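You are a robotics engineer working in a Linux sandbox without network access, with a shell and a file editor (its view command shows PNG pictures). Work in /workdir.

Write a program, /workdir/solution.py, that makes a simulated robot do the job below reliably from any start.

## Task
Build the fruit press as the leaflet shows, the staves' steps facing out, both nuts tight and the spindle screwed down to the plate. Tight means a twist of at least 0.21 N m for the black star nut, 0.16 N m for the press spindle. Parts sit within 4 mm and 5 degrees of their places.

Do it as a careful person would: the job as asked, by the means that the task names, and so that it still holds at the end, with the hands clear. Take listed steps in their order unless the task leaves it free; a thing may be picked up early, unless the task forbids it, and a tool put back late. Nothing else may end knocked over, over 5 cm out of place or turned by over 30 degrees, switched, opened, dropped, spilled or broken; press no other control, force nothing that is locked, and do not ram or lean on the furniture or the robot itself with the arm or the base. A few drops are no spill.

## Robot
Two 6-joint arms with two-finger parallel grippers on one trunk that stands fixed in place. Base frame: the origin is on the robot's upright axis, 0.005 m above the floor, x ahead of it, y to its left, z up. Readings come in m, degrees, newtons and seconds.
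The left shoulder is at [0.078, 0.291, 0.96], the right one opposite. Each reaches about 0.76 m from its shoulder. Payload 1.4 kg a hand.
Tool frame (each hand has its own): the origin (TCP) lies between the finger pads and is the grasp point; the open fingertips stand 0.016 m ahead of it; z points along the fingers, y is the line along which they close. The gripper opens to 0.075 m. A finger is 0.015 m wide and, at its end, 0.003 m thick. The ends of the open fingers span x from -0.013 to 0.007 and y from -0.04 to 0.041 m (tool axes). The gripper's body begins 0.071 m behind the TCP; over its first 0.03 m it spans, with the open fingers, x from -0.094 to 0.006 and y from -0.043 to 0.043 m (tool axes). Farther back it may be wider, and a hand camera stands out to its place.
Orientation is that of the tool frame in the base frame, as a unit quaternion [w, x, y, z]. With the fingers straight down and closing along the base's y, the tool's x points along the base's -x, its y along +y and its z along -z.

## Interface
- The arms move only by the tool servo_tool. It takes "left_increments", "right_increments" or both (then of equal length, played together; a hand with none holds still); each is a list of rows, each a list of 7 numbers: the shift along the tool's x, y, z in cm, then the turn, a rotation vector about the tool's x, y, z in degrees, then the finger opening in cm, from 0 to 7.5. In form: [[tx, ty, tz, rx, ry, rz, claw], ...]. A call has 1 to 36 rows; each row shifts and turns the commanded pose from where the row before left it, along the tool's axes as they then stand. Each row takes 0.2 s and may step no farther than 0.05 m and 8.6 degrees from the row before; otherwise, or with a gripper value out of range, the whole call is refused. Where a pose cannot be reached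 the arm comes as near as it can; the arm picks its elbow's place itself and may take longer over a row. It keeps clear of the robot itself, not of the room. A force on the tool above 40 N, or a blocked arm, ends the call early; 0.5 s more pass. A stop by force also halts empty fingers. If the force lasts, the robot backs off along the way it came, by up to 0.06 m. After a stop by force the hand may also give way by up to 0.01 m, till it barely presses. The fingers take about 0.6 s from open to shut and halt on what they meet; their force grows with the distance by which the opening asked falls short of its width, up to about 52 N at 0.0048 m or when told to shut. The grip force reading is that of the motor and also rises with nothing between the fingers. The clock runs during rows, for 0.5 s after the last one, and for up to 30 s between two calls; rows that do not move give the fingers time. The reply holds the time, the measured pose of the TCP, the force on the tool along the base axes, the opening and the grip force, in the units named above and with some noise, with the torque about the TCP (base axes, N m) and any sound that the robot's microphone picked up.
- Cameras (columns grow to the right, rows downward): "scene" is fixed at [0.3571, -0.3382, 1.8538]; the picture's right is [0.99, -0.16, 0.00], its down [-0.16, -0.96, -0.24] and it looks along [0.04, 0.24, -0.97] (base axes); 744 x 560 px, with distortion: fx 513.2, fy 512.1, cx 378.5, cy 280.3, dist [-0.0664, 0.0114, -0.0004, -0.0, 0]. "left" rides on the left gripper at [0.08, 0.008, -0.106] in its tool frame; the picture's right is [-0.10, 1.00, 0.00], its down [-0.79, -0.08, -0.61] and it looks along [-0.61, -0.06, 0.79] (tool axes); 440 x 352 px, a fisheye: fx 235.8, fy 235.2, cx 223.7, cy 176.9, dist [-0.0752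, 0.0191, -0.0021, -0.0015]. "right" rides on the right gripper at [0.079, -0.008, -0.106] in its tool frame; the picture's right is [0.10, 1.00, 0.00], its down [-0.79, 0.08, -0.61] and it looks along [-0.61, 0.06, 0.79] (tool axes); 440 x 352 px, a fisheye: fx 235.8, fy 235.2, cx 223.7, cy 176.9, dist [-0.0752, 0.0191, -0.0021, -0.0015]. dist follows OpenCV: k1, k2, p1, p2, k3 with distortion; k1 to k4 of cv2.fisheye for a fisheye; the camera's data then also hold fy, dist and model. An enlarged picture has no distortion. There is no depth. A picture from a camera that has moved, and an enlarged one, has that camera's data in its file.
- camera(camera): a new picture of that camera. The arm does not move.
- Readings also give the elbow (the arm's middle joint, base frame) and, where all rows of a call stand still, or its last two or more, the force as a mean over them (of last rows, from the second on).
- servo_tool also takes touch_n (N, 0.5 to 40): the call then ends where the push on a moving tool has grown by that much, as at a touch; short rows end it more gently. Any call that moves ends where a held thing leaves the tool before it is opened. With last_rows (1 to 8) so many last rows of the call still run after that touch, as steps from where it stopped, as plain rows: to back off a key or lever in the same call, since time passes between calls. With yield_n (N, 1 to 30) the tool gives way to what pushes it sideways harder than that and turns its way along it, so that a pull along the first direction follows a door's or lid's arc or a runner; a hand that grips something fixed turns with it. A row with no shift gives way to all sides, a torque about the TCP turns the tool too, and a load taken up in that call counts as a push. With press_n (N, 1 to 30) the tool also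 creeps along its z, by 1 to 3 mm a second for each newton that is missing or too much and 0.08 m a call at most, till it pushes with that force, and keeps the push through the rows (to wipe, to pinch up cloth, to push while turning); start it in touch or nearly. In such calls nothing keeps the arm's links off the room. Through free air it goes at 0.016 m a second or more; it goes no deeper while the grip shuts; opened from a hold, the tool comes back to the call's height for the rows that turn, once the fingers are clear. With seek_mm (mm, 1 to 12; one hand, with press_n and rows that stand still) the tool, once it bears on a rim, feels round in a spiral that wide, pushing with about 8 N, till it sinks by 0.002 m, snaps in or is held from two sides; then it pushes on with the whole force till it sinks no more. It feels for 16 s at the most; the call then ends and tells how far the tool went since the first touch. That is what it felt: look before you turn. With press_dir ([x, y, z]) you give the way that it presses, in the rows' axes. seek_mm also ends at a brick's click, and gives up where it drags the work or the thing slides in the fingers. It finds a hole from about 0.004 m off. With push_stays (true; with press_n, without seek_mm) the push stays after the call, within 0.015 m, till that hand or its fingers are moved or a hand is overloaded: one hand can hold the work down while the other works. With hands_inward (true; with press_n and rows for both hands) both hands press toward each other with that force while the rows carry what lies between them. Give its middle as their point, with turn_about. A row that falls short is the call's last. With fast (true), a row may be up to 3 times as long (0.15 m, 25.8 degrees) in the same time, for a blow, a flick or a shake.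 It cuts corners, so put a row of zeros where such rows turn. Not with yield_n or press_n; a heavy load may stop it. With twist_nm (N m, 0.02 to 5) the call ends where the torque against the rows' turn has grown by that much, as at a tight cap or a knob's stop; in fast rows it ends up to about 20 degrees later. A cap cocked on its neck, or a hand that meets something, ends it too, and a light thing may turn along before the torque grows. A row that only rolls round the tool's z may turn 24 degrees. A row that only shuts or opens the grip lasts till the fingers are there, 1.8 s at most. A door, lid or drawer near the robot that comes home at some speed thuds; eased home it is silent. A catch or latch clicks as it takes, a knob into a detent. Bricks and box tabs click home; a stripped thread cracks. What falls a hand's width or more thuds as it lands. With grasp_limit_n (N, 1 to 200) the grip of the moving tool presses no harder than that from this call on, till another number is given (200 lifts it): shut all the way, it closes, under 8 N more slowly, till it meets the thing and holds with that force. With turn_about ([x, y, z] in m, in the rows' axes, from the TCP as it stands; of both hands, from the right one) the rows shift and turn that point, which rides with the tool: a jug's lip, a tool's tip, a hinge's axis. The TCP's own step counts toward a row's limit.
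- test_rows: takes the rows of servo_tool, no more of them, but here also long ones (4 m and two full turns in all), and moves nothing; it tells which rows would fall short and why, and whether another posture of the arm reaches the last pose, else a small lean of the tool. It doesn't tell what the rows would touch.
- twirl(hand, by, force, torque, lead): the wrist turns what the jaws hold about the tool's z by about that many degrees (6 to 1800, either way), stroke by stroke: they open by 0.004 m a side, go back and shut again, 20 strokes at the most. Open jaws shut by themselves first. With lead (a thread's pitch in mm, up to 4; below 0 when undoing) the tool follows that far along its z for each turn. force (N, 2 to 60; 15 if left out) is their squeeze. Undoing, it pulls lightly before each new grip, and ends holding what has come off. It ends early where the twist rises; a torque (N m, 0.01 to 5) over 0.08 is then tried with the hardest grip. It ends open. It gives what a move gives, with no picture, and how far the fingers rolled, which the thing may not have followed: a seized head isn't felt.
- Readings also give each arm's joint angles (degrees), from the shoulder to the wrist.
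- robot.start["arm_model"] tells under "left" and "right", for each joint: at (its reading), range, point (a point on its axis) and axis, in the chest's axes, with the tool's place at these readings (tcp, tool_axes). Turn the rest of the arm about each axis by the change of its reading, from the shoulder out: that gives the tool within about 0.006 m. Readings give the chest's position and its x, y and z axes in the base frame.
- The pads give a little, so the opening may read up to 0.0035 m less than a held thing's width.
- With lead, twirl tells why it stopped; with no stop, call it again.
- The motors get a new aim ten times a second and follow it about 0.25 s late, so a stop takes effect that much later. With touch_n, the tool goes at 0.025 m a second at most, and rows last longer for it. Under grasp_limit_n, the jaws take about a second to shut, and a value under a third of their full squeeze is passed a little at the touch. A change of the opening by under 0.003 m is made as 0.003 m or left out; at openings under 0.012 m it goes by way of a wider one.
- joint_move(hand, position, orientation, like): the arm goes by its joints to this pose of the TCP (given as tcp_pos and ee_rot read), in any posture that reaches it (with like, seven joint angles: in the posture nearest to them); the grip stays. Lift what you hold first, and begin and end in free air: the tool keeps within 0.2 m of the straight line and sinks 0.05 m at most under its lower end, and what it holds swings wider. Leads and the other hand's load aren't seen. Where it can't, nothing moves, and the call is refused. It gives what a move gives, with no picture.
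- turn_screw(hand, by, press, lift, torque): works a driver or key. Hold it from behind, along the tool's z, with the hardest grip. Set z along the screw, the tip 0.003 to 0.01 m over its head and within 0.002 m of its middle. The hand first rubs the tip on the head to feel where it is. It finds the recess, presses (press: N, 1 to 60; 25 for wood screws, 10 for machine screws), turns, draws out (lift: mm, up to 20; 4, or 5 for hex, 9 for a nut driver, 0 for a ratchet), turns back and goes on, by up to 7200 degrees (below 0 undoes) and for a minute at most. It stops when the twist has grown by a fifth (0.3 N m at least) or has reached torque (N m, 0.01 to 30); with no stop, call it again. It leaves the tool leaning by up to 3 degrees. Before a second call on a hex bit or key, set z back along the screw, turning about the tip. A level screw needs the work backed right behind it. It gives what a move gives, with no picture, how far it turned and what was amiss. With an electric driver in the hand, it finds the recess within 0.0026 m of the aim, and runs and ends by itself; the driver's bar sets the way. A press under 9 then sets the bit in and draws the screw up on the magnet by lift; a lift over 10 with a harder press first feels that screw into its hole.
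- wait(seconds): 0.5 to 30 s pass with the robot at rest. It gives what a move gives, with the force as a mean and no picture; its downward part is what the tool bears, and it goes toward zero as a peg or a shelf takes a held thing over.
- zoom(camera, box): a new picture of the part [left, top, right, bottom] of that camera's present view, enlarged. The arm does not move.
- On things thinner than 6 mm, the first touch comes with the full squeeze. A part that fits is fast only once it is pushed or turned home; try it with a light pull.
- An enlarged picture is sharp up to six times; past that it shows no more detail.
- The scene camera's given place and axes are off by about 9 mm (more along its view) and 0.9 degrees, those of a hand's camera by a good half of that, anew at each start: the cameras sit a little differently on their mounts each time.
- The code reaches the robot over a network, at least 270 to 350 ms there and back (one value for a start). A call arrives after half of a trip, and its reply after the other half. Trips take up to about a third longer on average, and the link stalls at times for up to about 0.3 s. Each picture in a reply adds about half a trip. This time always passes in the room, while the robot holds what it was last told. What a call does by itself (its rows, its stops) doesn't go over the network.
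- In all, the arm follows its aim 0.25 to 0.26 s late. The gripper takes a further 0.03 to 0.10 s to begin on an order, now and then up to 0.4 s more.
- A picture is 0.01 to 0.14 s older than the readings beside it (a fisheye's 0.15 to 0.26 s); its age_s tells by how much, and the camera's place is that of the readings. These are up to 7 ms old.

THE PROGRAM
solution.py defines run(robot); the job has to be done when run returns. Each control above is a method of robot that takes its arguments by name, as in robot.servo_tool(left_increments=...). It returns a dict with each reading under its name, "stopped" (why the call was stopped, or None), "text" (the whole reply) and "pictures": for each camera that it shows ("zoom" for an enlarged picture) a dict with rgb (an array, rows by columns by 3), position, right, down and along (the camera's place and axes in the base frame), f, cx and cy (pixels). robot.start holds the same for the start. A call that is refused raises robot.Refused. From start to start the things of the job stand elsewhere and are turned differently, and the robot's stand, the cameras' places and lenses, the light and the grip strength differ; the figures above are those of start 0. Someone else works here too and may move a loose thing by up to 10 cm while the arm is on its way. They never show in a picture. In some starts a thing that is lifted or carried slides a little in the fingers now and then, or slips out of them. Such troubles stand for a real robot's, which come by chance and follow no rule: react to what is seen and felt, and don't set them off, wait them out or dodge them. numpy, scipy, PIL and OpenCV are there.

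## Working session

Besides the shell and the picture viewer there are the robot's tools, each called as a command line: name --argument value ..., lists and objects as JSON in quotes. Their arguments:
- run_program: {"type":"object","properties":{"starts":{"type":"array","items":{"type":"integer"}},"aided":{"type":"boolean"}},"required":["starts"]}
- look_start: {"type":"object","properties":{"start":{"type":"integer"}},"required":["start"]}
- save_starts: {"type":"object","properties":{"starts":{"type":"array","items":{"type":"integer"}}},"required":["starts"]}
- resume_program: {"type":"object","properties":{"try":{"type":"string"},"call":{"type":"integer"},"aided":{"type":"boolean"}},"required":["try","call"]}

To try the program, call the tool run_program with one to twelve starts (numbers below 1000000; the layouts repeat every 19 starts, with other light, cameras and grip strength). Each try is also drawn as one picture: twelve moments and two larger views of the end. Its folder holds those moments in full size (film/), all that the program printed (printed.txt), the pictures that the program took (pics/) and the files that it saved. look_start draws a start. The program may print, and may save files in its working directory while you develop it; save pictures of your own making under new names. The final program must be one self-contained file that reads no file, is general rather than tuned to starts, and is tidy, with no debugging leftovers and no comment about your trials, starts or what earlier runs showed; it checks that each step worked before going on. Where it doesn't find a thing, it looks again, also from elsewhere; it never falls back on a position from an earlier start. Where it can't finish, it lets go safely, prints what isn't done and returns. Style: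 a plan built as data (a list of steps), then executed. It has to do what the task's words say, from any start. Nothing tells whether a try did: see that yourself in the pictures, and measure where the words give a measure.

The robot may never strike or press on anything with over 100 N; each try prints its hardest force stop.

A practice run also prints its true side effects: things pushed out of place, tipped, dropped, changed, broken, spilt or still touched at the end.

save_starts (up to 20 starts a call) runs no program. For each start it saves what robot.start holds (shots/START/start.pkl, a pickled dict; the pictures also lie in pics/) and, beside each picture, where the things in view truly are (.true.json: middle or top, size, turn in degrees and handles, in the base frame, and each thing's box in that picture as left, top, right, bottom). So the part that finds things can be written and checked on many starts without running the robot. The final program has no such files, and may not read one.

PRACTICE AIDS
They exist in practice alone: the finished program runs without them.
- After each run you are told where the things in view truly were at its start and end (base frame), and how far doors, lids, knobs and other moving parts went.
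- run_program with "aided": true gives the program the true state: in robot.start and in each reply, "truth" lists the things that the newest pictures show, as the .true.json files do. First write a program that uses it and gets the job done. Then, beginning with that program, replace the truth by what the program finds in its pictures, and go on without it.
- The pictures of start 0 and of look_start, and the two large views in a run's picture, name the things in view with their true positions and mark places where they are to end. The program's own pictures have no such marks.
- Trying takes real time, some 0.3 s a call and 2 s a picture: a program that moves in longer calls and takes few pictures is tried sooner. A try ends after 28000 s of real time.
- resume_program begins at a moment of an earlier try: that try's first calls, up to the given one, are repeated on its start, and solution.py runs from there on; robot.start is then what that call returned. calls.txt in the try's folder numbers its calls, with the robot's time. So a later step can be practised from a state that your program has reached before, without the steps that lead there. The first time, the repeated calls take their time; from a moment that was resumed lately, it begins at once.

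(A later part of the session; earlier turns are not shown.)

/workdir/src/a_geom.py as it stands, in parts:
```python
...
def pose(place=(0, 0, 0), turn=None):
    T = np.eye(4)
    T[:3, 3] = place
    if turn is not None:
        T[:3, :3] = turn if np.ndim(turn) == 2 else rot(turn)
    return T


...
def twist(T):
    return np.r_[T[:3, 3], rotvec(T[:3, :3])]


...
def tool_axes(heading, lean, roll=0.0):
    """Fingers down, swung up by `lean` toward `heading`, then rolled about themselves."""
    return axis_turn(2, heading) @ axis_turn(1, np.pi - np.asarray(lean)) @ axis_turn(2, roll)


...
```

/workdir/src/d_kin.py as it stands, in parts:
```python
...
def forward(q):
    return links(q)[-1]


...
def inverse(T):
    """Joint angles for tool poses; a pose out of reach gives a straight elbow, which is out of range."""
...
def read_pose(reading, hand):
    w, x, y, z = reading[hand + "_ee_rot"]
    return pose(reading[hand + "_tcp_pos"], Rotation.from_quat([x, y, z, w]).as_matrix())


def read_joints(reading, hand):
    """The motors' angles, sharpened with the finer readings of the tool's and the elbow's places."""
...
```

```bash
cd /workdir && cat src/d_kin.py && cat dev/lib.py && cat solution.py && cat tab.py
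```

```text
# ---------------------------------------------------------------- kinematics, in the frame of an arm's shoulder

SHOULDER = {"left": np.array([0.06, 0.3, 0.957]), "right": np.array([0.06, -0.3, 0.957])}
READING_ROOT = {hand: pose([*place[:2], 0.96]) for hand, place in SHOULDER.items()}
MIRROR = {"left": np.array([-1, 1, 1, 1, -1, -1]), "right": np.ones(6)}
READING_ZERO = np.array([0, 0, 0, 0, 90, 0]) * DEG
JOINT_RANGE = np.array([[-140, -85, 20, -89, -89, -119], [140, 115, 172, 89, 89, 119]]) * DEG
OFFSET, UPPER, FORE, FORE_BEND, WRIST = 0.02, 0.264, 0.25225, 13.76 * DEG, 0.074
TCP = np.array([0.044, 0, 0.1663])
JOINT_AXES = (2, 1, 1, 1, 0, 2)
JOINT_PLACES = np.array([0 * Z, OFFSET * X, UPPER * Z, FORE * rot(-FORE_BEND * Y)[:, 2], WRIST * Z, 0 * Z])


def links(q):
    """The poses of the six links and of the tool."""
    T, out = np.eye(4), []
    for axis, place, angle in zip(JOINT_AXES, JOINT_PLACES, np.moveaxis(q, -1, 0)):
        T = T @ poses(place, axis_turn(axis, angle))
        out.append(T)
    return np.array(out + [T @ pose(TCP)])


def forward(q):
    return links(q)[-1]


def jacobian(chain, point):
    """How a point that rides on the tool shifts and turns with each joint."""
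    axes = chain[range(6), :3, JOINT_AXES]
    return np.c_[np.cross(axes, point - chain[:6, :3, 3]), axes].T


def inverse(T):
    """Joint angles for tool poses; a pose out of reach gives a straight elbow, which is out of range."""
    R = T[..., :3, :3]
    centre = T[..., :3, 3] - R @ TCP
    yaw = bearing(centre)
    R = axis_turn(2, -yaw) @ R
    total = np.arctan2(R[..., 0, 2], R[..., 2, 2]) % (2 * np.pi)
    swing = -np.arcsin(np.clip(R[..., 1, 2], -1, 1))
    roll = np.arctan2(R[..., 1, 0], R[..., 1, 1])
    out = norm(centre[..., :2], axis=-1) - OFFSET - WRIST * np.sin(total)
    up = centre[..., 2] - WRIST * np.cos(total)
    bend = np.arccos(np.clip((out ** 2 + up ** 2 - UPPER ** 2 - FORE ** 2) / (2 * UPPER * FORE), -1, 1))
    shoulder = np.arctan2(out, up) - np.arctan2(FORE * np.sin(bend), UPPER + FORE * np.cos(bend))
    elbow = bend + FORE_BEND
    return np.stack([yaw, shoulder, elbow, total - shoulder - elbow, swing, roll], -1)


def awkwardness(q):
    """A cost that grows toward the joints' ends, and is infinite where too little room is left to steer."""
    room = np.minimum(q - JOINT_RANGE[0], JOINT_RANGE[1] - q) / DEG
    cost = (np.maximum(1 - room / [30, 30, 30, 20, 45, 25], 0) ** 2 * [1, 1, 2, 1, 3, 1]).sum(-1)
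    return np.where((room > [3, 3, 4, 4, 10, 4]).all(-1), cost, np.inf)


def weight_torque(q):
    chain = links(q)
    masses = ((1, 1.3, JOINT_PLACES[2] / 2), (2, 1.0, JOINT_PLACES[3] / 2), (3, 0.45, JOINT_PLACES[4] / 2),
              (5, 1.15, (0.007, 0, 0.066)))
    return sum(-9.81 * mass * jacobian(chain, apply(chain[k], at))[2] * (np.arange(6) <= k) for k, mass, at in masses)


def read_pose(reading, hand):
    w, x, y, z = reading[hand + "_ee_rot"]
    return pose(reading[hand + "_tcp_pos"], Rotation.from_quat([x, y, z, w]).as_matrix())


def read_joints(reading, hand):
    """The motors' angles, sharpened with the finer readings of the tool's and the elbow's places."""
    q = (np.delete(reading[hand + "_joint angles"], 2) * DEG - READING_ZERO) * MIRROR[hand]
    chain, T = READING_ROOT[hand] @ links(q), read_pose(reading, hand)
    tool, elbow = chain[6, :3, 3], chain[2, :3, 3]
    J = np.vstack([jacobian(chain, tool), jacobian(chain, elbow)[:3] * (np.arange(6) < 2), np.eye(6)])
    miss = np.r_[T[:3, 3] - tool, rotvec(T[:3, :3] @ chain[6, :3, :3].T), reading[hand + "_elbow"] - elbow, np.zeros(6)]
    weight = 1 / np.repeat([0.1, 0.9, 0.3, 0.6, 0.6], 3)
    return q + np.linalg.lstsq(J * weight[:, None], miss * weight, rcond=None)[0]
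import sys,os,pickle,json,time,glob;sys.path.append("/workdir")
LAST={}
def DEBUG_FIT(views,found): LAST['f']=found; LAST['v']=views
for _f in sorted(glob.glob('/workdir/src/[a-y]_*.py')): exec(compile(open(_f).read(),_f,'exec'))
def overlay(view,found=None,sc=2,bodies=None):
    im=cv2.resize(view.rgb[:,:,::-1],None,fx=sc,fy=sc,interpolation=cv2.INTER_CUBIC)
    if bodies is not None:
        R=Rendering(view,bodies); found=[(Edges(R,b,4,900),0) for b in bodies]
    for e,_ in found:
        if e.view is not view or not len(e.points): continue
        l,g,b=e.match(1.5); uv=(view.pixels(l)+.5)*sc-.5
        for p,w in zip(uv,b):
            cv2.circle(im,(int(p[0]*16),int(p[1]*16)),12,(255,255,0) if w>.5 else (255,0,255),-1,cv2.LINE_AA,4)
    return im
def sheet(ims,cols,name):
    H=max(i.shape[0] for i in ims);W=max(i.shape[1] for i in ims);n=-(-len(ims)//cols)
    o=np.zeros((H*n,W*cols,3),np.uint8)
    for k,i in enumerate(ims): o[k//cols*H:k//cols*H+i.shape[0],k%cols*W:k%cols*W+i.shape[1]]=i
    cv2.imwrite(name,o)
def campose(p): 
    R=np.array([p['right'],p['down'],p['along']]).T; u,_,v=np.linalg.svd(R); return pose(p['position'],u@v)
def tint_of(rgb): H,W=rgb.shape[:2];return white_balance(cv2.GaussianBlur(rgb,(0,0),1.5)[H//6:-H//6,W//6:-W//6].reshape(-1,3))
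def shape_fit(make,D,names,bodies,views,free,scenery=(),widths=(8,5,3,2,2,2),sig=3.,most=700,extra=()):
    """joint fit of shape parameters (mm) and frames"""
    frames=list(free); first=[f.local.copy() for f in frames]; D0=dict(D); n=6*len(frames)
    for w in widths:
      for it in range(2):
        mesh=make(D)
        for b in bodies: b.mesh=mesh
        dV=[]
        for k in names:
            E=dict(D);E[k]+=.01;dV.append((make(E).points-mesh.points)/.01)
        dV=np.array(dV)
        H=np.zeros((n+len(names),)*2);g=np.zeros(len(H))
        pr=np.r_[np.concatenate([1/(np.array(free[f])**2+1e-12) for f in frames]),np.full(len(names),1/sig**2)]
        H+=np.diag(pr); g-=pr*np.r_[np.concatenate([twist(inv(T)@f.local) for T,f in zip(first,frames)]),[D[k]-D0[k] for k in names]]
        found=[]
        A=mesh.points[mesh.edges[:,0]];B=mesh.points[mesh.edges[:,1]]-A
        for v in views:
            R=Rendering(v,list(dict.fromkeys([*bodies,*extra,*scenery,*getattr(v,'scenery',[])])) if not hasattr(v,'only') else v.only)
            for b in [*bodies,*extra]:
                if b not in R.placed: continue
                e=Edges(R,b,int(w*1.3)+3,most)
                if not len(e.points): continue
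                found.append((e,w)); s=max(.9,w*.5)
                l,gap,bel=e.match(s); J=edge_jacobian(e,l,frames)
                if b in bodies:
                    force=edge_jacobian(e,l,[b])[:,:3]
                    d=e.points[:,None]-A; t=np.clip((d*B).sum(2)/((B*B).sum(1)+1e-15),0,1); k=norm(d-t[...,None]*B,axis=2).argmin(1); t=t[np.arange(len(k)),k]
                    dp=dV[:,mesh.edges[k,0]]*(1-t)[:,None]+dV[:,mesh.edges[k,1]]*t[:,None]
                    J=np.c_[J,(dp*force).sum(2).T]
                else: J=np.c_[J,np.zeros((len(J),len(names)))]
                wt=bel*e.worth/s**2/3
                H+=J.T@(J*wt[:,None]);g+=J.T@(wt*gap)
        x=np.linalg.solve(H,g)*1.2
        for f,s in zip(frames,x[:n].reshape(-1,6)): f.local=f.local@pose(s[:3],s[3:])
        for k,s in zip(names,x[n:]): D[k]+=s
    sd=np.sqrt(np.diag(inv(H)))[n:]
    print(' '.join(f'{k}={D[k]:.2f}({s:.2f})' for k,s in zip(names,sd)))
    print('q',np.round([ (lambda a:a[0]/a[1])(np.sum([e.agreement() for e,_ in found if e.view is v]+[(0,1e-9)],0)) for v in views],2))
    return found
exec(open('/workdir/dev/lib.py').read())
def run(robot):
    C={h:read_pose(robot.start,h) for h in HANDS}; log=[]
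    def send(Q,tag,**k):
        a={}
        for h in HANDS:
            Ts=[C[h],*forward(h,np.array(Q[h]))];C[h]=Ts[-1]
            a[h+'_increments']=[[*map(float,twist(inv(A)@B)*[100,100,100,1/DEG,1/DEG,1/DEG]),7.5] for A,B in zip(Ts,Ts[1:])]
        r=robot.servo_tool(**a,**k); log.append((tag,{h:Q[h][-1] for h in HANDS},r))
    q={'left':inverse('left',pose([.5,.25,.95],tool_axes(-.3,.6)))[0],'right':inverse('right',pose([.66,-.3,.93],tool_axes(0.1,1.)))[0]}
    send({h:np.linspace(inverse(h,C[h])[0],q[h],25) for h in HANDS},'go')
    for tag,d,n in (('up',.12,30),('down',-.12,36),('up',.12,30),('still',0,5),('fine',.03,16)):
        for i in range(n):
            q={h:q[h]+d*DEG*np.array([1,1,-1,1,1,1]) for h in HANDS}; send({h:[q[h]] for h in HANDS},tag)
    for rep in range(2):
      for d,n in ((-.5,10),(.5,10),(-2,4),(2,4)):
        send({h:q[h]+d*DEG*np.array([1,1,-1,1,1,1])*np.arange(1,n+1)[:,None] for h in HANDS},'move'); q=log[-1][1]
        for i in range(3): send({h:[q[h]] for h in HANDS},'still')
    pickle.dump(log,open('log.pkl','wb'))
import pickle, numpy as np, cv2, json
def truth(s):
    T={}
    for c in ('scene','left','right'):
        for t in json.load(open(f'shots/{s}/pics/000_{c}.true.json'))['things']:
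            T[(t['name'],tuple(t['centre']))]=t
    return list(T.values())
if __name__=='__main__':
  L=np.array([.06,.3]);R=np.array([.06,-.3])
  for s0 in range(19):
   for s in (s0,s0+19)+((45,) if s0==7 else ()):
    d=pickle.load(open(f'shots/{s}/start.pkl','rb'))
    out=[]
    for t in truth(s):
        c=np.array(t['centre'][:2])
        if 'base' in t['name']:
            a=np.radians(t['yaw']); c=c+0.04*np.array([-np.sin(a),np.cos(a)])
            out.append(f"B{t['centre']} {t['yaw']} L{np.linalg.norm(c-L):.2f} R{np.linalg.norm(c-R):.2f}")
        elif s==s0 or t['tilt'] or 'spin' in t['name']:
            l,r=np.linalg.norm(c-L),np.linalg.norm(c-R)
            out.append(t['name'].split()[-1][:3]+(f"L{l:.2f}" if l<r else f"R{r:.2f}")+(f"t{t['tilt']}" if t['tilt'] else '')+(str(t) if 'spin' in t['name'] else ''))
    print(s,np.round(d['pictures']['scene']['position'],2),' '.join(out))
```

View /workdir/start0/pics/000_scene.png

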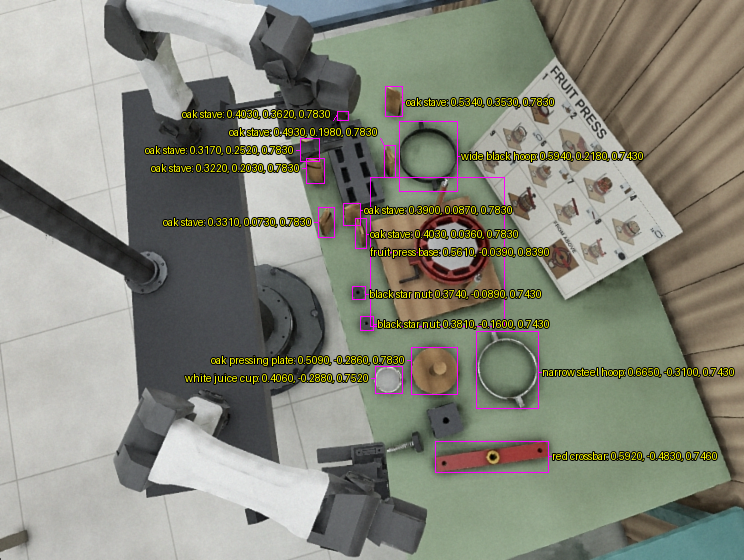

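```bash
cd /workdir && ls runs runs/009_start0 runs/009_start0/pics | head -120; cat mt.py; cat dev/collect_cal.py; cat shots/0/pics/000_scene.true.json; ls v | head -100
```

```text
runs:
002_start0
006_start0
007_start0
008_start0
009_start0
009_start14
009_start20
009_start3
010_start0
010_start3

runs/009_start0:
calls.txt
film
film.png
log.pkl
o
pics
printed.txt
solution.py

runs/009_start0/pics:
000_left.json
000_left.png
000_right.json
000_right.png
000_scene.json
000_scene.png
004_zoom.json
004_zoom.png
005_zoom.json
005_zoom.png
007_zoom.json
007_zoom.png
008_zoom.json
008_zoom.png
009_zoom.json
009_zoom.png
010_zoom.json
010_zoom.png
011_zoom.json
011_zoom.png
012_zoom.json
012_zoom.png
013_zoom.json
013_zoom.png
014_zoom.json
014_zoom.png
015_zoom.json
015_zoom.png
016_zoom.json
016_zoom.png
017_zoom.json
017_zoom.png
019_zoom.json
019_zoom.png
020_zoom.json
020_zoom.png
021_zoom.json
021_zoom.png
022_zoom.json
022_zoom.png
023_zoom.json
023_zoom.png
027_zoom.json
027_zoom.png
030_zoom.json
030_zoom.png
033_zoom.json
033_zoom.png
036_zoom.json
036_zoom.png
040_zoom.json
040_zoom.png
043_zoom.json
043_zoom.png
044_zoom.json
044_zoom.png
045_zoom.json
045_zoom.png
048_zoom.json
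048_zoom.png
050_zoom.json
050_zoom.png
053_zoom.json
053_zoom.png
055_zoom.json
055_zoom.png
058_zoom.json
058_zoom.png
061_zoom.json
061_zoom.png
062_zoom.json
062_zoom.png
063_zoom.json
063_zoom.png
066_zoom.json
066_zoom.png
069_zoom.json
069_zoom.png
072_zoom.json
072_zoom.png
075_zoom.json
075_zoom.png
077_zoom.json
077_zoom.png
080_zoom.json
080_zoom.png
081_zoom.json
081_zoom.png
082_zoom.json
082_zoom.png
086_zoom.json
086_zoom.png
087_zoom.json
087_zoom.png
089_zoom.json
089_zoom.png
090_zoom.json
import sys,cv2,numpy as np,glob,os
# usage: mt.py out cols scale files...
out,cols,sc=sys.argv[1],int(sys.argv[2]),float(sys.argv[3])
ims=[]
for f in sys.argv[4:]:
    im=cv2.imread(f); im=cv2.resize(im,None,fx=sc,fy=sc,interpolation=cv2.INTER_CUBIC if sc>1 else cv2.INTER_AREA)
    cv2.putText(im,os.path.basename(f)[:-4],(3,12),0,.42,(0,255,255),1); ims.append(im)
H=max(i.shape[0] for i in ims);W=max(i.shape[1] for i in ims)
n=-(-len(ims)//cols)
o=np.zeros((H*n,W*cols,3),np.uint8)
for k,i in enumerate(ims): o[k//cols*H:k//cols*H+i.shape[0],k%cols*W:k%cols*W+i.shape[1]]=i
cv2.imwrite(out,o)
import sys; sys.path.insert(0,'/workdir/dev')
import k0
exec(open('/workdir/dev/lib.py').read())
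def run(robot):
    b=k0.Bot(robot); rng=np.random.default_rng(1)
    t=[t for t in robot.start['truth'] if 'base' in t['name']][0]
    B=pose([*t['centre'][:2],t['foot_top_z'][0]],[0,0,t['yaw']*DEG])@pose([0,.03,0]); ctr=apply(B,[0,-.01,.06])
    park={'left':np.array([60,-20,115,60,0,0])*DEG,'right':np.array([-60,-20,115,60,0,0])*DEG}
    def goq(h,q,w=7.5):
        q0=inverse(h,b.C[h])[0]; n=int(np.abs(q-q0).max()/(3*DEG))+1
        Ts=forward(h,q0+(q-q0)*np.linspace(0,1,n+1)[:,None])
        R=[[*map(float,twist(inv(A)@Bq)*[100,100,100,1/DEG,1/DEG,1/DEG]),w] for A,Bq in zip(Ts,Ts[1:])]+[[0]*6+[w]]*6
        for i in range(0,len(R),36): b.r=robot.servo_tool(**{h+'_increments':R[i:i+36]},fast=True)
        b.C[h]=Ts[-1]
        print(h,np.round(np.sign(q-q0)),np.round((read_joints(b.r,h)-q)/DEG,2),b.r['stopped'])
        b.r['cmd']=q;b.r['from']=q0
    for h in HANDS:
        print(np.round((inverse(h,read_pose(b.r,h))[0]-read_joints(b.r,h))/DEG,2))
        goq(h,park[h])
    b.zoom('scene',[0,0,744,560],'all')
    b.look('scene',ctr,.16,'base')
    b.look('scene',apply(B,[0,0,.12]),.11,'base')
    for t in robot.start['truth']:
        if 'base' not in t['name']: b.look('scene',t['centre'],max(t['size'])*.55+.03,t['name'].replace(' ','_'))
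    for h in HANDS:
        k=0
        while k<18:
            p=np.array([rng.uniform(.3,.62),rng.uniform(-.3,.3),rng.uniform(1.0,1.1)])
            T=pose(p,tool_axes(bearing(ctr-p)+rng.uniform(-1,1),rng.uniform(0,1.),rng.uniform(-1.2,1.2)*(k%2)))
            q,left=inverse(h,T)
            if left<.01 or (q<JOINT_RANGE[0]+.1).any() or (q>JOINT_RANGE[1]-.1).any() or abs(q[4])>1 or abs(q[0])>1: continue
            l=apply(inv(T@b.mount[h]),ctr)
            if l[2]<.15 or abs(l[0]/l[2])>.6 or not -.55<l[1]/l[2]<-.15: continue
            q0=inverse(h,b.C[h])[0]
            if forward(h,q0+(q-q0)*np.linspace(0,1,9)[1:,None])[:,2,3].min()<.99: continue
            k+=1; goq(h,q)
            b.look(h,ctr,.15,'cal')
            if k%6==0:
                for s in (-1,1):
                    tip=apply(B,[s*.102,0,.19]); l=apply(inv(T@b.mount[h]),tip)
                    if abs(l[0]/l[2])<.9 and abs(l[1]/l[2])<.6: b.look(h,tip,.04,'tip')
        goq(h,inverse(h,pose([.42,SHOULDER[h][1],1.03],tool_axes(0,.9)))[0])
        for w in (7.5,4,1.5,0):
            goq(h,inverse(h,b.C[h])[0],w)
            b.zoom(h,[70,100,370,300],'fing')
            b.look(h,apply(read_pose(b.r,h),[0,0,0.]),.022+w*.004,'fing')
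        goq(h,park[h])
    b.save()
{"time_s": 0.0, "things": [{"name": "fruit press base", "centre": [0.561, -0.039, 0.839], "size": [0.25, 0.24, 0.207], "yaw": -84.0, "tilt": 0, "foot_top_z": [0.735, 0.942], "box": [370, 177, 504, 326]}, {"name": "white juice cup", "centre": [0.406, -0.288, 0.752], "size": [0.056, 0.056, 0.034], "yaw": 168.0, "tilt": 0, "foot_top_z": [0.735, 0.769], "box": [375, 366, 402, 393]}, {"name": "oak stave", "centre": [0.403, 0.362, 0.783], "size": [0.036, 0.013, 0.095], "yaw": 146.0, "tilt": 0, "foot_top_z": [0.735, 0.83], "box": [337, 111, 348, 120]}, {"name": "oak stave", "centre": [0.39, 0.087, 0.783], "size": [0.036, 0.013, 0.095], "yaw": 12.0, "tilt": 0, "foot_top_z": [0.735, 0.83], "box": [343, 203, 360, 225]}, {"name": "oak stave", "centre": [0.331, 0.073, 0.783], "size": [0.036, 0.013, 0.095], "yaw": -130.0, "tilt": 0, "foot_top_z": [0.735, 0.83], "box": [318, 207, 334, 237]}, {"name": "oak stave", "centre": [0.322, 0.203, 0.783], "size": [0.036, 0.013, 0.095], "yaw": 155.0, "tilt": 0, "foot_top_z": [0.735, 0.83], "box": [306, 158, 324, 183]}, {"name": "oak stave", "centre": [0.534, 0.353, 0.783], "size": [0.036, 0.013, 0.095], "yaw": -41.0, "tilt": 0, "foot_top_z": [0.735, 0.83], "box": [385, 86, 402, 116]}, {"name": "oak stave", "centre": [0.493, 0.198, 0.783], "size": [0.036, 0.013, 0.095], "yaw": 101.0, "tilt": 0, "foot_top_z": [0.735, 0.83], "box": [384, 145, 395, 177]}, {"name": "oak stave", "centre": [0.403, 0.036, 0.783], "size": [0.036, 0.013, 0.095], "yaw": -81.0, "tilt": 0, "foot_top_z": [0.735, 0.83], "box": [355, 218, 366, 248]}, {"name": "oak stave", "centre": [0.317, 0.252, 0.783], "size": [0.036, 0.013, 0.095], "yaw": 161.0, "tilt": 0, "foot_top_z": [0.735, 0.83], "box": [300, 138, 319, 161]}, {"name": "wide black hoop",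 "centre": [0.594, 0.218, 0.743], "size": [0.182, 0.139, 0.016], "yaw": -90.0, "tilt": 0, "foot_top_z": [0.735, 0.751], "box": [399, 121, 457, 191]}, {"name": "narrow steel hoop", "centre": [0.665, -0.31, 0.743], "size": [0.173, 0.13, 0.016], "yaw": -81.0, "tilt": 0, "foot_top_z": [0.735, 0.751], "box": [476, 331, 538, 408]}, {"name": "oak pressing plate", "centre": [0.509, -0.286, 0.783], "size": [0.099, 0.099, 0.096], "yaw": 98.0, "tilt": 0, "foot_top_z": [0.735, 0.831], "box": [411, 347, 457, 394]}, {"name": "red crossbar", "centre": [0.592, -0.483, 0.746], "size": [0.236, 0.03, 0.022], "yaw": 177.0, "tilt": 0, "foot_top_z": [0.735, 0.757], "box": [435, 441, 548, 472]}, {"name": "black star nut", "centre": [0.381, -0.16, 0.743], "size": [0.03, 0.03, 0.016], "yaw": -113.0, "tilt": 0, "foot_top_z": [0.735, 0.751], "box": [360, 316, 373, 330]}, {"name": "black star nut", "centre": [0.374, -0.089, 0.743], "size": [0.03, 0.03, 0.016], "yaw": 11.0, "tilt": 0, "foot_top_z": [0.735, 0.751], "box": [352, 286, 365, 299]}]}a.png
b.png
c.png
m0.png
m12.png
m16.png
m4.png
m8.png
```

View /workdir/v/m4.png

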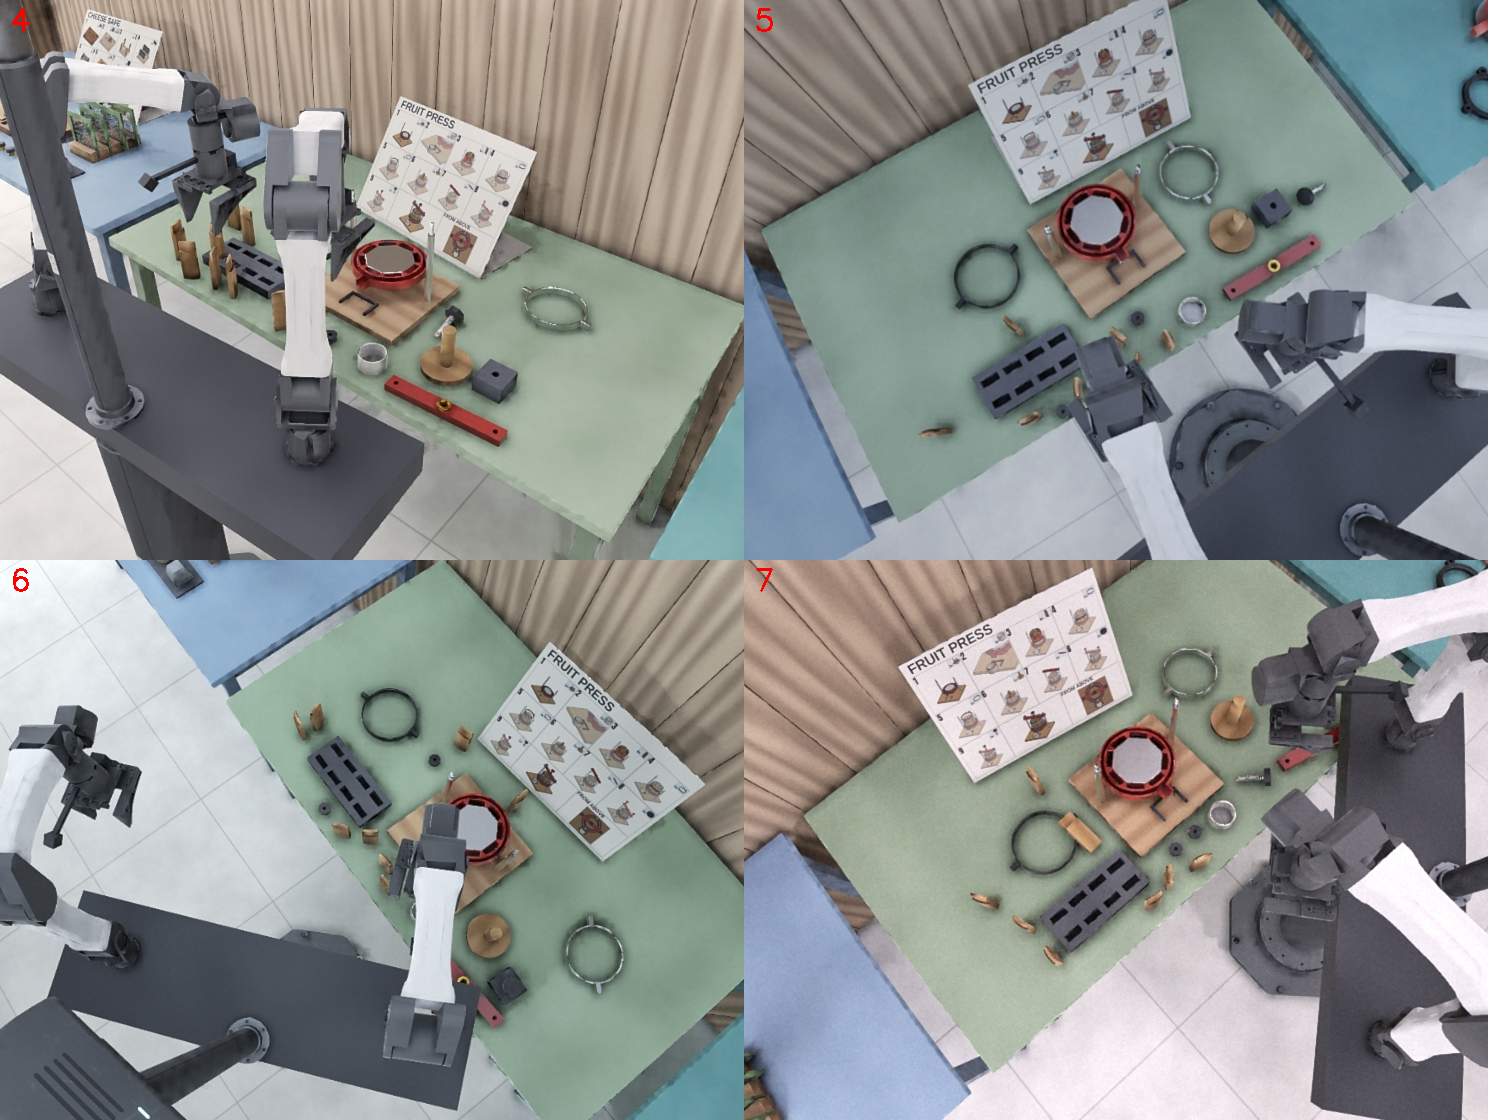

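View /workdir/runs/009_start14/film.png

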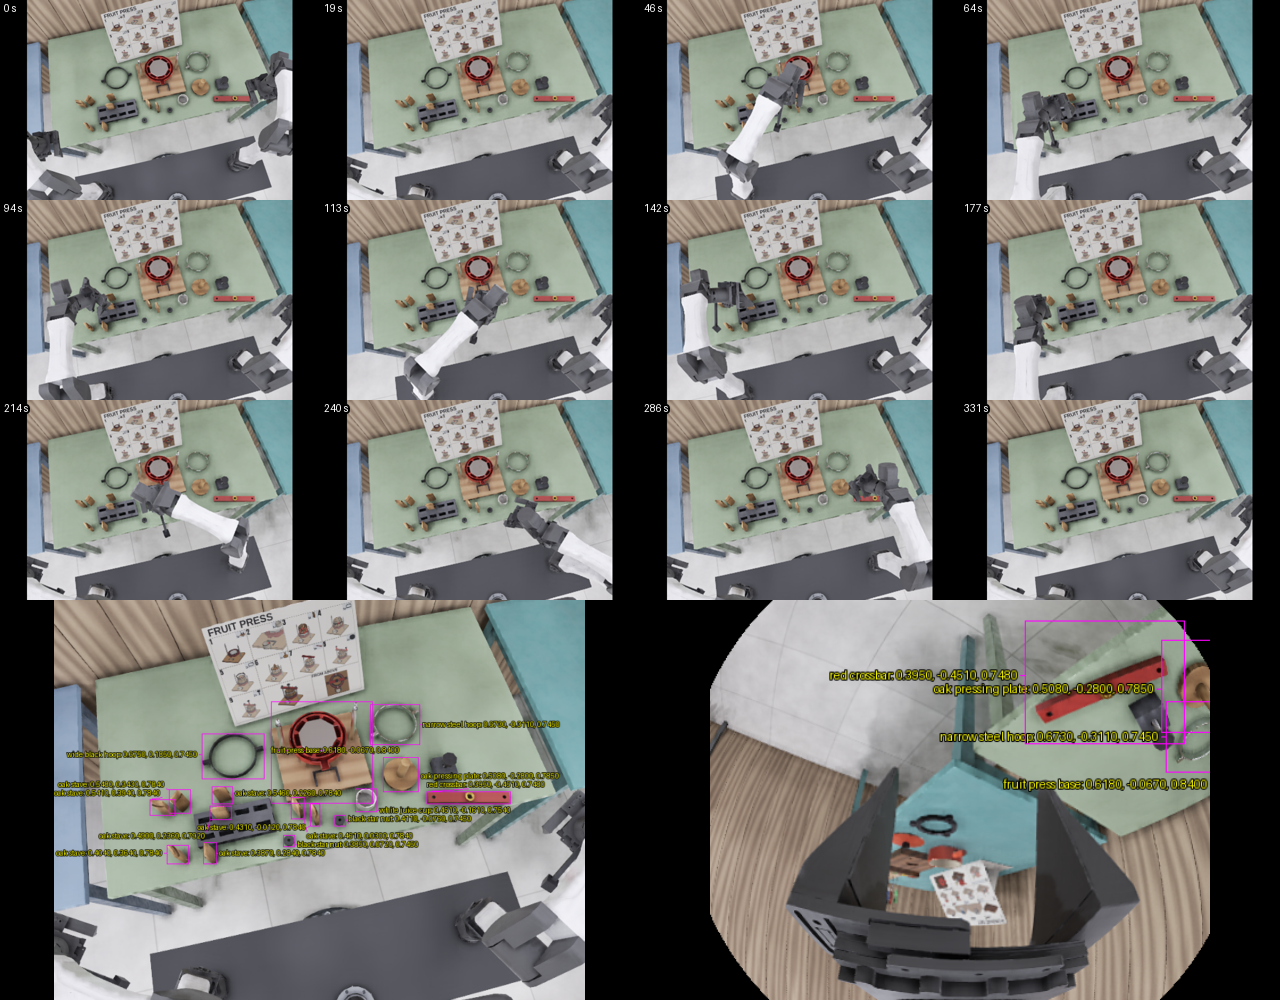

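```bash
cd /workdir && cat dev/k0.py; python -c "
import pickle
for r in ('002','006','007','008'):
    try:
        L=pickle.load(open(f'runs/{r}_start0/log.pkl','rb'))
        print(r,len(L),[ (i,l.get('tag'),l.get('cam')) if isinstance(l,dict) else l[0] for i,l in enumerate(L)][:90])
    except Exception as e: print(r,e)
"; ls runs/002_start0/pics runs/007_start0/o runs/008_start0/o runs/006_start0/o 2>/dev/null| tr '\n' ' '
```

```text
import numpy as np, pickle, time, sys, os
from scipy.spatial.transform import Rotation as Rot
def rv(v): return Rot.from_rotvec(v).as_matrix()
def lg(R): return Rot.from_matrix(R).as_rotvec()
def T_(R,p):
    T=np.eye(4);T[:3,:3]=R;T[:3,3]=p;return T
def pose(r,h):
    q=r[h+'_ee_rot']; return T_(Rot.from_quat([q[1],q[2],q[3],q[0]]).as_matrix(),r[h+'_tcp_pos'])
def quat(T):
    q=Rot.from_matrix(T[:3,:3]).as_quat(); return [float(q[3]),*map(float,q[:3])]
def fk(m,q,chest):
    T=np.eye(4)
    for a,p,ax,qq in zip(m['at'],m['point'],m['axis'],q):
        ax=np.array(ax); n=np.linalg.norm(ax)
        if n<.5: continue
        R=rv(ax/n*np.radians(qq-a)); T=T@T_(R,np.array(p)-R@p)
    return chest@T@T_(np.array(m['tool_axes']).T,m['tcp'])
def tool(p,head=0,tilt=0,roll=0):
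    R=rv([0,0,np.radians(head)])@rv([0,-np.radians(tilt),0])@np.diag([-1.,1,-1])@rv([0,0,np.radians(roll)])
    return T_(R,p)
def rows(A,B,w,step=.03,ang=7):
    D=np.linalg.inv(A)@B
    n=int(max(1,np.ceil(np.linalg.norm(D[:3,3])/step),np.ceil(np.degrees(np.linalg.norm(lg(D[:3,:3])))/ang)))
    out=[];P=A
    for i in range(1,n+1):
        Q=A@T_(rv(lg(D[:3,:3])*i/n),D[:3,3]*i/n)
        d=np.linalg.inv(P)@Q;P=Q
        out.append([*map(float,d[:3,3]*100),*map(float,np.degrees(lg(d[:3,:3]))),w])
    return out
def proj(c,P):
    P=np.atleast_2d(P)-np.array(c['position']); X=P@np.array([c['right'],c['down'],c['along']]).T
    x,y=X[:,0]/X[:,2],X[:,1]/X[:,2]; r=np.hypot(x,y)+1e-9; k=c.get('dist')
    s=1
    if c.get('model')=='fisheye':
        t=np.arctan(r); s=t*(1+k[0]*t**2+k[1]*t**4+k[2]*t**6+k[3]*t**8)/r
    elif k is not None: s=1+k[0]*r**2+k[1]*r**4
    return np.c_[c['f']*x*s+c['cx'],c.get('fy',c['f'])*y*s+c['cy']]
class Bot:
    def __init__(s,robot):
        s.robot=robot; s.r=robot.start; s.C={h:pose(s.r,h) for h in ('left','right')}; s.w={'left':7.5,'right':7.5}; s.log=[]
        s.chest=T_(np.array(s.r['chest axes']).T,s.r['chest position'])
        s.mount={}
        for h in s.C:
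            c=s.r['pictures'][h]; s.mount[h]=np.linalg.inv(s.C[h])@T_(np.array([c['right'],c['down'],c['along']]).T,c['position'])
    def go(s,h,G,w=None,settle=3,step=.03,ang=6,**k):
        if w is not None: s.w[h]=w
        R=rows(s.C[h],G,s.w[h],step,ang)+[[0,0,0,0,0,0,s.w[h]]]*settle
        for i in range(0,len(R),36):
            s.r=s.robot.servo_tool(**{h+'_increments':R[i:i+36]},**k)
        s.C[h]=G; s.show(h); return s.r
    def show(s,h):
        r=s.r;P=pose(r,h);C=s.C[h]
        print(h,r['time_s'],np.round(P[:3,3],4),'err',np.round((P-C)[:3,3]*1e3,1),np.round(np.degrees(lg(P[:3,:3]@C[:3,:3].T)),1),r[h+'_joint angles'],r[h+'_contact_force'],r[h+'_torque'],r[h+'_width'],r[h+'_grasp_force'],r['stopped'],[l for l in r['text'].split('\n') if not l.startswith(('left_','right_','chest','time_s')) and 'joints allow' not in l])
    def cam(s,h):
        c=dict(s.robot.start['pictures'][h])
        if h!='scene':
            T=pose(s.r,h)@s.mount[h]; c.update(position=T[:3,3],right=T[:3,0],down=T[:3,1],along=T[:3,2])
        return c
    def look(s,h,p,rad,tag=''):
        c=s.cam(h); d=np.array(p)-c['position']; d/=np.linalg.norm(d); u=np.cross(d,c['down']);u/=np.linalg.norm(u);v=np.cross(d,u)
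        uv=proj(c,[np.array(p)+rad*a for a in (u,-u,v,-v)]); H,W=c['rgb'].shape[:2]
        box=[max(0,uv[:,0].min()),max(0,uv[:,1].min()),min(W,uv[:,0].max()),min(H,uv[:,1].max())]
        return s.zoom(h,box,tag)
    def zoom(s,h,box,tag=''):
        try: pic=s.robot.zoom(camera=h,box=[int(b) for b in box])['pictures']['zoom']
        except s.robot.Refused as e: print('refused',tag,box,e); return
        s.log.append(dict(tag=tag,cam=h,pic=pic,box=box,r={k:v for k,v in s.r.items() if k!='pictures'}))
        import cv2; os.makedirs('o',exist_ok=True); cv2.imwrite(f'o/{len(s.log)-1:03d}_{h}_{tag}.png',pic['rgb'][:,:,::-1])
        return pic
    def save(s): pickle.dump(dict(log=s.log,start=s.robot.start),open('log.pkl','wb'))
002 [Errno 2] No such file or directory: 'runs/002_start0/log.pkl'
006 [Errno 2] No such file or directory: 'runs/006_start0/log.pkl'
007 2 ['l', 's']
008 2 ['l', 's']
runs/002_start0/pics: 000_left.json 000_left.png 000_right.json 000_right.png 000_scene.json 000_scene.png 001_zoom.json 001_zoom.png 002_zoom.json 002_zoom.png 003_zoom.json 003_zoom.png 004_zoom.json 004_zoom.png 005_zoom.json 005_zoom.png 006_zoom.json 006_zoom.png 007_zoom.json 007_zoom.png 008_zoom.json 008_zoom.png 009_zoom.json 009_zoom.png 010_zoom.json 010_zoom.png 011_zoom.json 011_zoom.png 012_zoom.json 012_zoom.png  runs/007_start0/o: 000_right_wide.png 001_right_base.png 002_right_tray.png 003_right_bracket.png 004_right_wide.png 005_right_base.png 006_right_tray.png 007_right_bracket.png 008_right_wide.png 009_right_base.png 010_right_tray.png 011_right_bracket.png 012_right_wide.png 013_right_base.png 014_right_tray.png 015_right_bracket.png 016_right_wide.png 017_right_base.png 018_right_tray.png 019_right_bracket.png 020_right_wide.png 021_right_base.png 022_right_tray.png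 023_right_bracket.png 024_right_wide.png 025_right_base.png 026_right_tray.png 027_right_bracket.png 028_right_wide.png 029_right_cup.png 030_right_plate.png 031_right_nut.png 032_right_bar.png 033_right_hoop.png 034_right_spindle.png 035_right_block.png 036_right_wide.png 037_right_cup.png 038_right_plate.png 039_right_nut.png 040_right_bar.png 041_right_hoop.png 042_right_spindle.png 043_right_block.png 044_right_wide.png 045_right_cup.png 046_right_plate.png 047_right_bar.png 048_right_hoop.png 049_right_spindle.png 050_right_block.png 051_right_wide.png 052_right_bar.png 053_right_hoop.png 054_left_wide.png 055_left_stave.png 056_left_stave.png 057_left_stave.png 058_left_hoop.png 059_left_wide.png 060_left_stave.png 061_left_stave.png 062_left_stave.png 063_left_hoop.png 064_left_wide.png 065_left_stave.png 066_left_stave.png 067_left_stave.png 068_left_hoop.png 069_left_hand.png 070_left_fingers.png 071_scene_hand.png 072_left_hand.png 073_left_fingers.png 074_scene_hand.png 075_left_hand.png 076_left_fingers.png 077_scene_hand.png 078_left_hand.png 079_left_fingers.png 080_scene_hand.png 081_left_hand.png 082_left_fingers.png 083_scene_hand.png 084_left_hand.png 085_left_fingers.png 086_scene_hand.png  runs/008_start0/o: 000_right_wide.png 001_right_wide.png 002_scene_.png 
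```

```bash
cd /workdir && python mt.py v/a.png 4 0.8 runs/007_start0/o/{069,072,075,078,081,084}*.png runs/007_start0/o/{001,009,031,034,040,041}*.png; python mt.py v/b.png 4 0.55 runs/002_start0/pics/0{01,02,03,04,05,06,07,08,09,10,11,12}_zoom.png
```

```text
(no output)
```

View /workdir/v/a.png

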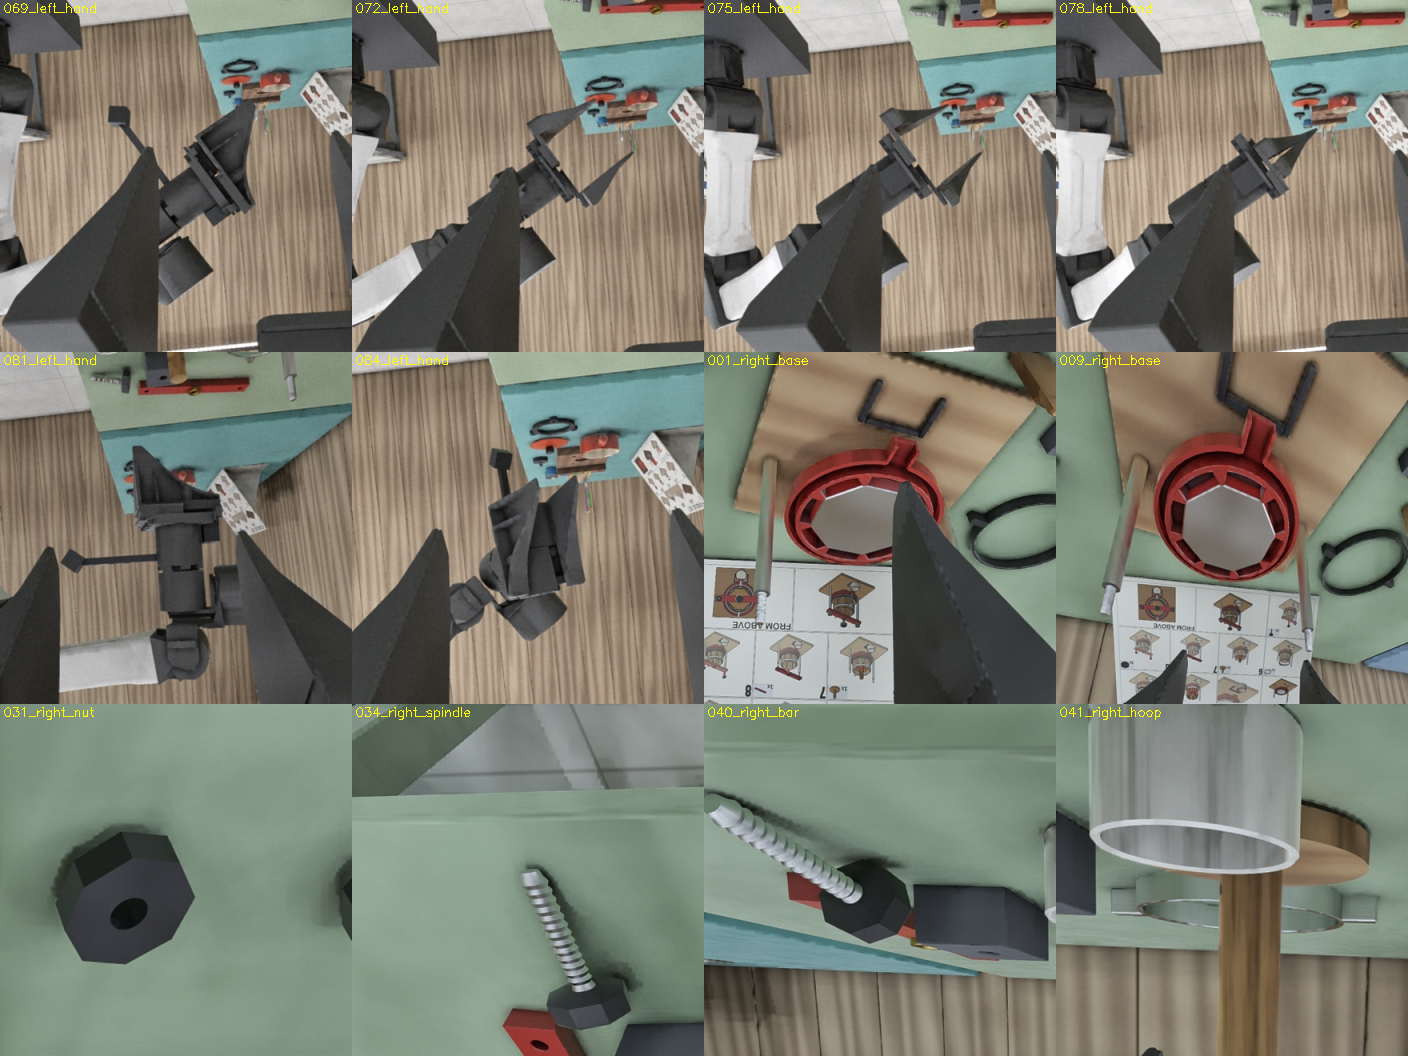

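View /workdir/v/b.png

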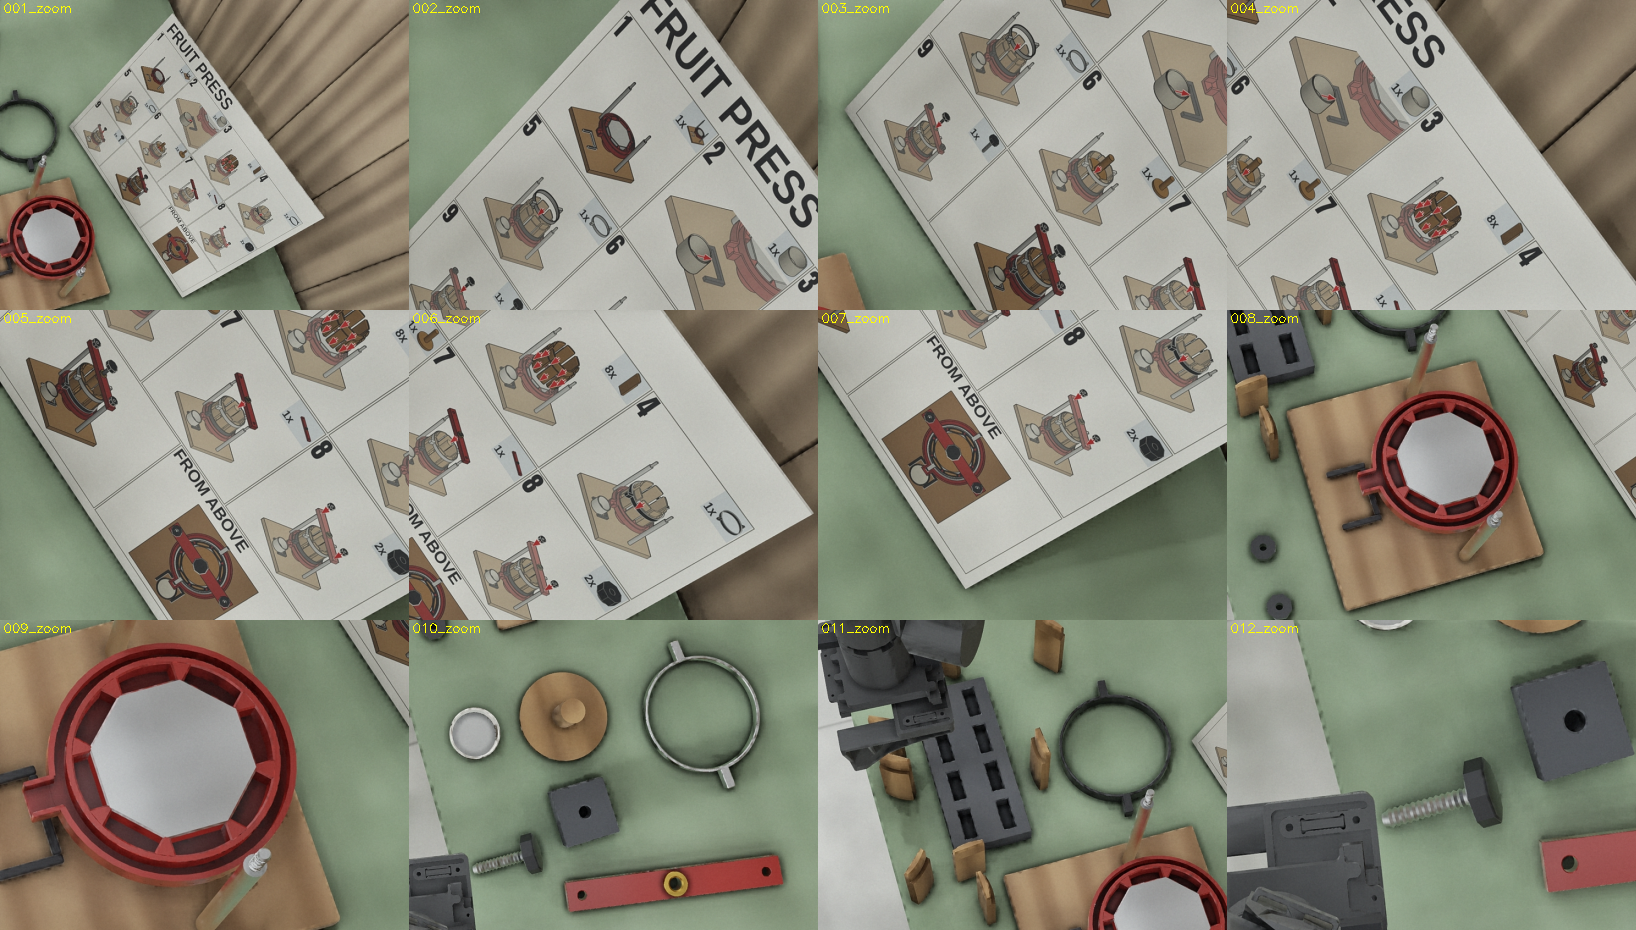

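```bash
cd /workdir && cat > solution.py <<'EOF'
exec(open('/workdir/dev/lib.py').read())
def run(robot):
    C={h:inv(READING_ROOT[h])@read_pose(robot.start,h) for h in HANDS}; log=[]
    def send(Q,tag,**k):
        a={}
        for h in HANDS:
            Ts=[C[h],*forward(np.array(Q[h]))];C[h]=Ts[-1]
            a[h+'_increments']=[[*map(float,twist(inv(A)@B)*[100,100,100,1/DEG,1/DEG,1/DEG]),7.5] for A,B in zip(Ts,Ts[1:])]
        r=robot.servo_tool(**a,**k); log.append((tag,{h:np.array(Q[h]) for h in HANDS},r)); return r
    def sync(h,q):
        T=READING_ROOT[h]@forward(q); x,y,z,w=Rotation.from_matrix(T[:3,:3]).as_quat()
        like=np.insert((q*MIRROR[h]+READING_ZERO)/DEG,2,0)
        r=robot.joint_move(hand=h,position=T[:3,3].tolist(),orientation=[float(v) for v in (w,x,y,z)],like=like.tolist())
        C[h]=forward(q); print('sync',h,r['time_s'],np.round((read_joints(r,h)-q)/DEG,2),r['stopped']); return r
    q={'left':inverse(inv(READING_ROOT['left'])@pose([.5,.25,.98],tool_axes(-.3,.6))),'right':inverse(inv(READING_ROOT['right'])@pose([.66,-.3,.96],tool_axes(0.1,1.)))}
    for h in HANDS: r=sync(h,q[h])
    for h in HANDS: r=sync(h,q[h])
    print(r['text'][:300])
    F=np.array([.45,1.4,1.2,1.25,1.15,.85])*DEG
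    for sg in (np.array([1,1,-1,1,1,1]),np.array([1,-1,-1,1,-1,1])):
      for d in (1,-1):
        for a in np.arange(1.0,2.3,.1):
            q={h:read_joints(r,h) for h in HANDS}
            r=send({h:[q[h]+d*a*F*sg,q[h]] for h in HANDS},('pulse',d*a))
    for d in (1,-1):
        for a in np.arange(.9,1.9,.08):
            q={h:read_joints(r,h) for h in HANDS}
            r=send({h:[q[h]+d*a*F*sg]*2+[q[h]] for h in HANDS},('pulse2',d*a))
    for rep in range(2):
      for d,n in ((-.5,10),(.5,10),(-2,4),(2,4),(-.2,15),(.2,15)):
        q={h:read_joints(r,h) for h in HANDS}
        Q={h:q[h]+d*DEG*sg*np.arange(0,n+1)[:,None] for h in HANDS}
        r=send({h:[*(Q[h]+np.sign(d)*sg*F),*[Q[h][-1]+np.sign(d)*sg*F]*3,Q[h][-1]] for h in HANDS},('move',d))
    pickle.dump(log,open('log.pkl','wb'))
EOF
```

```text
(no output)
```

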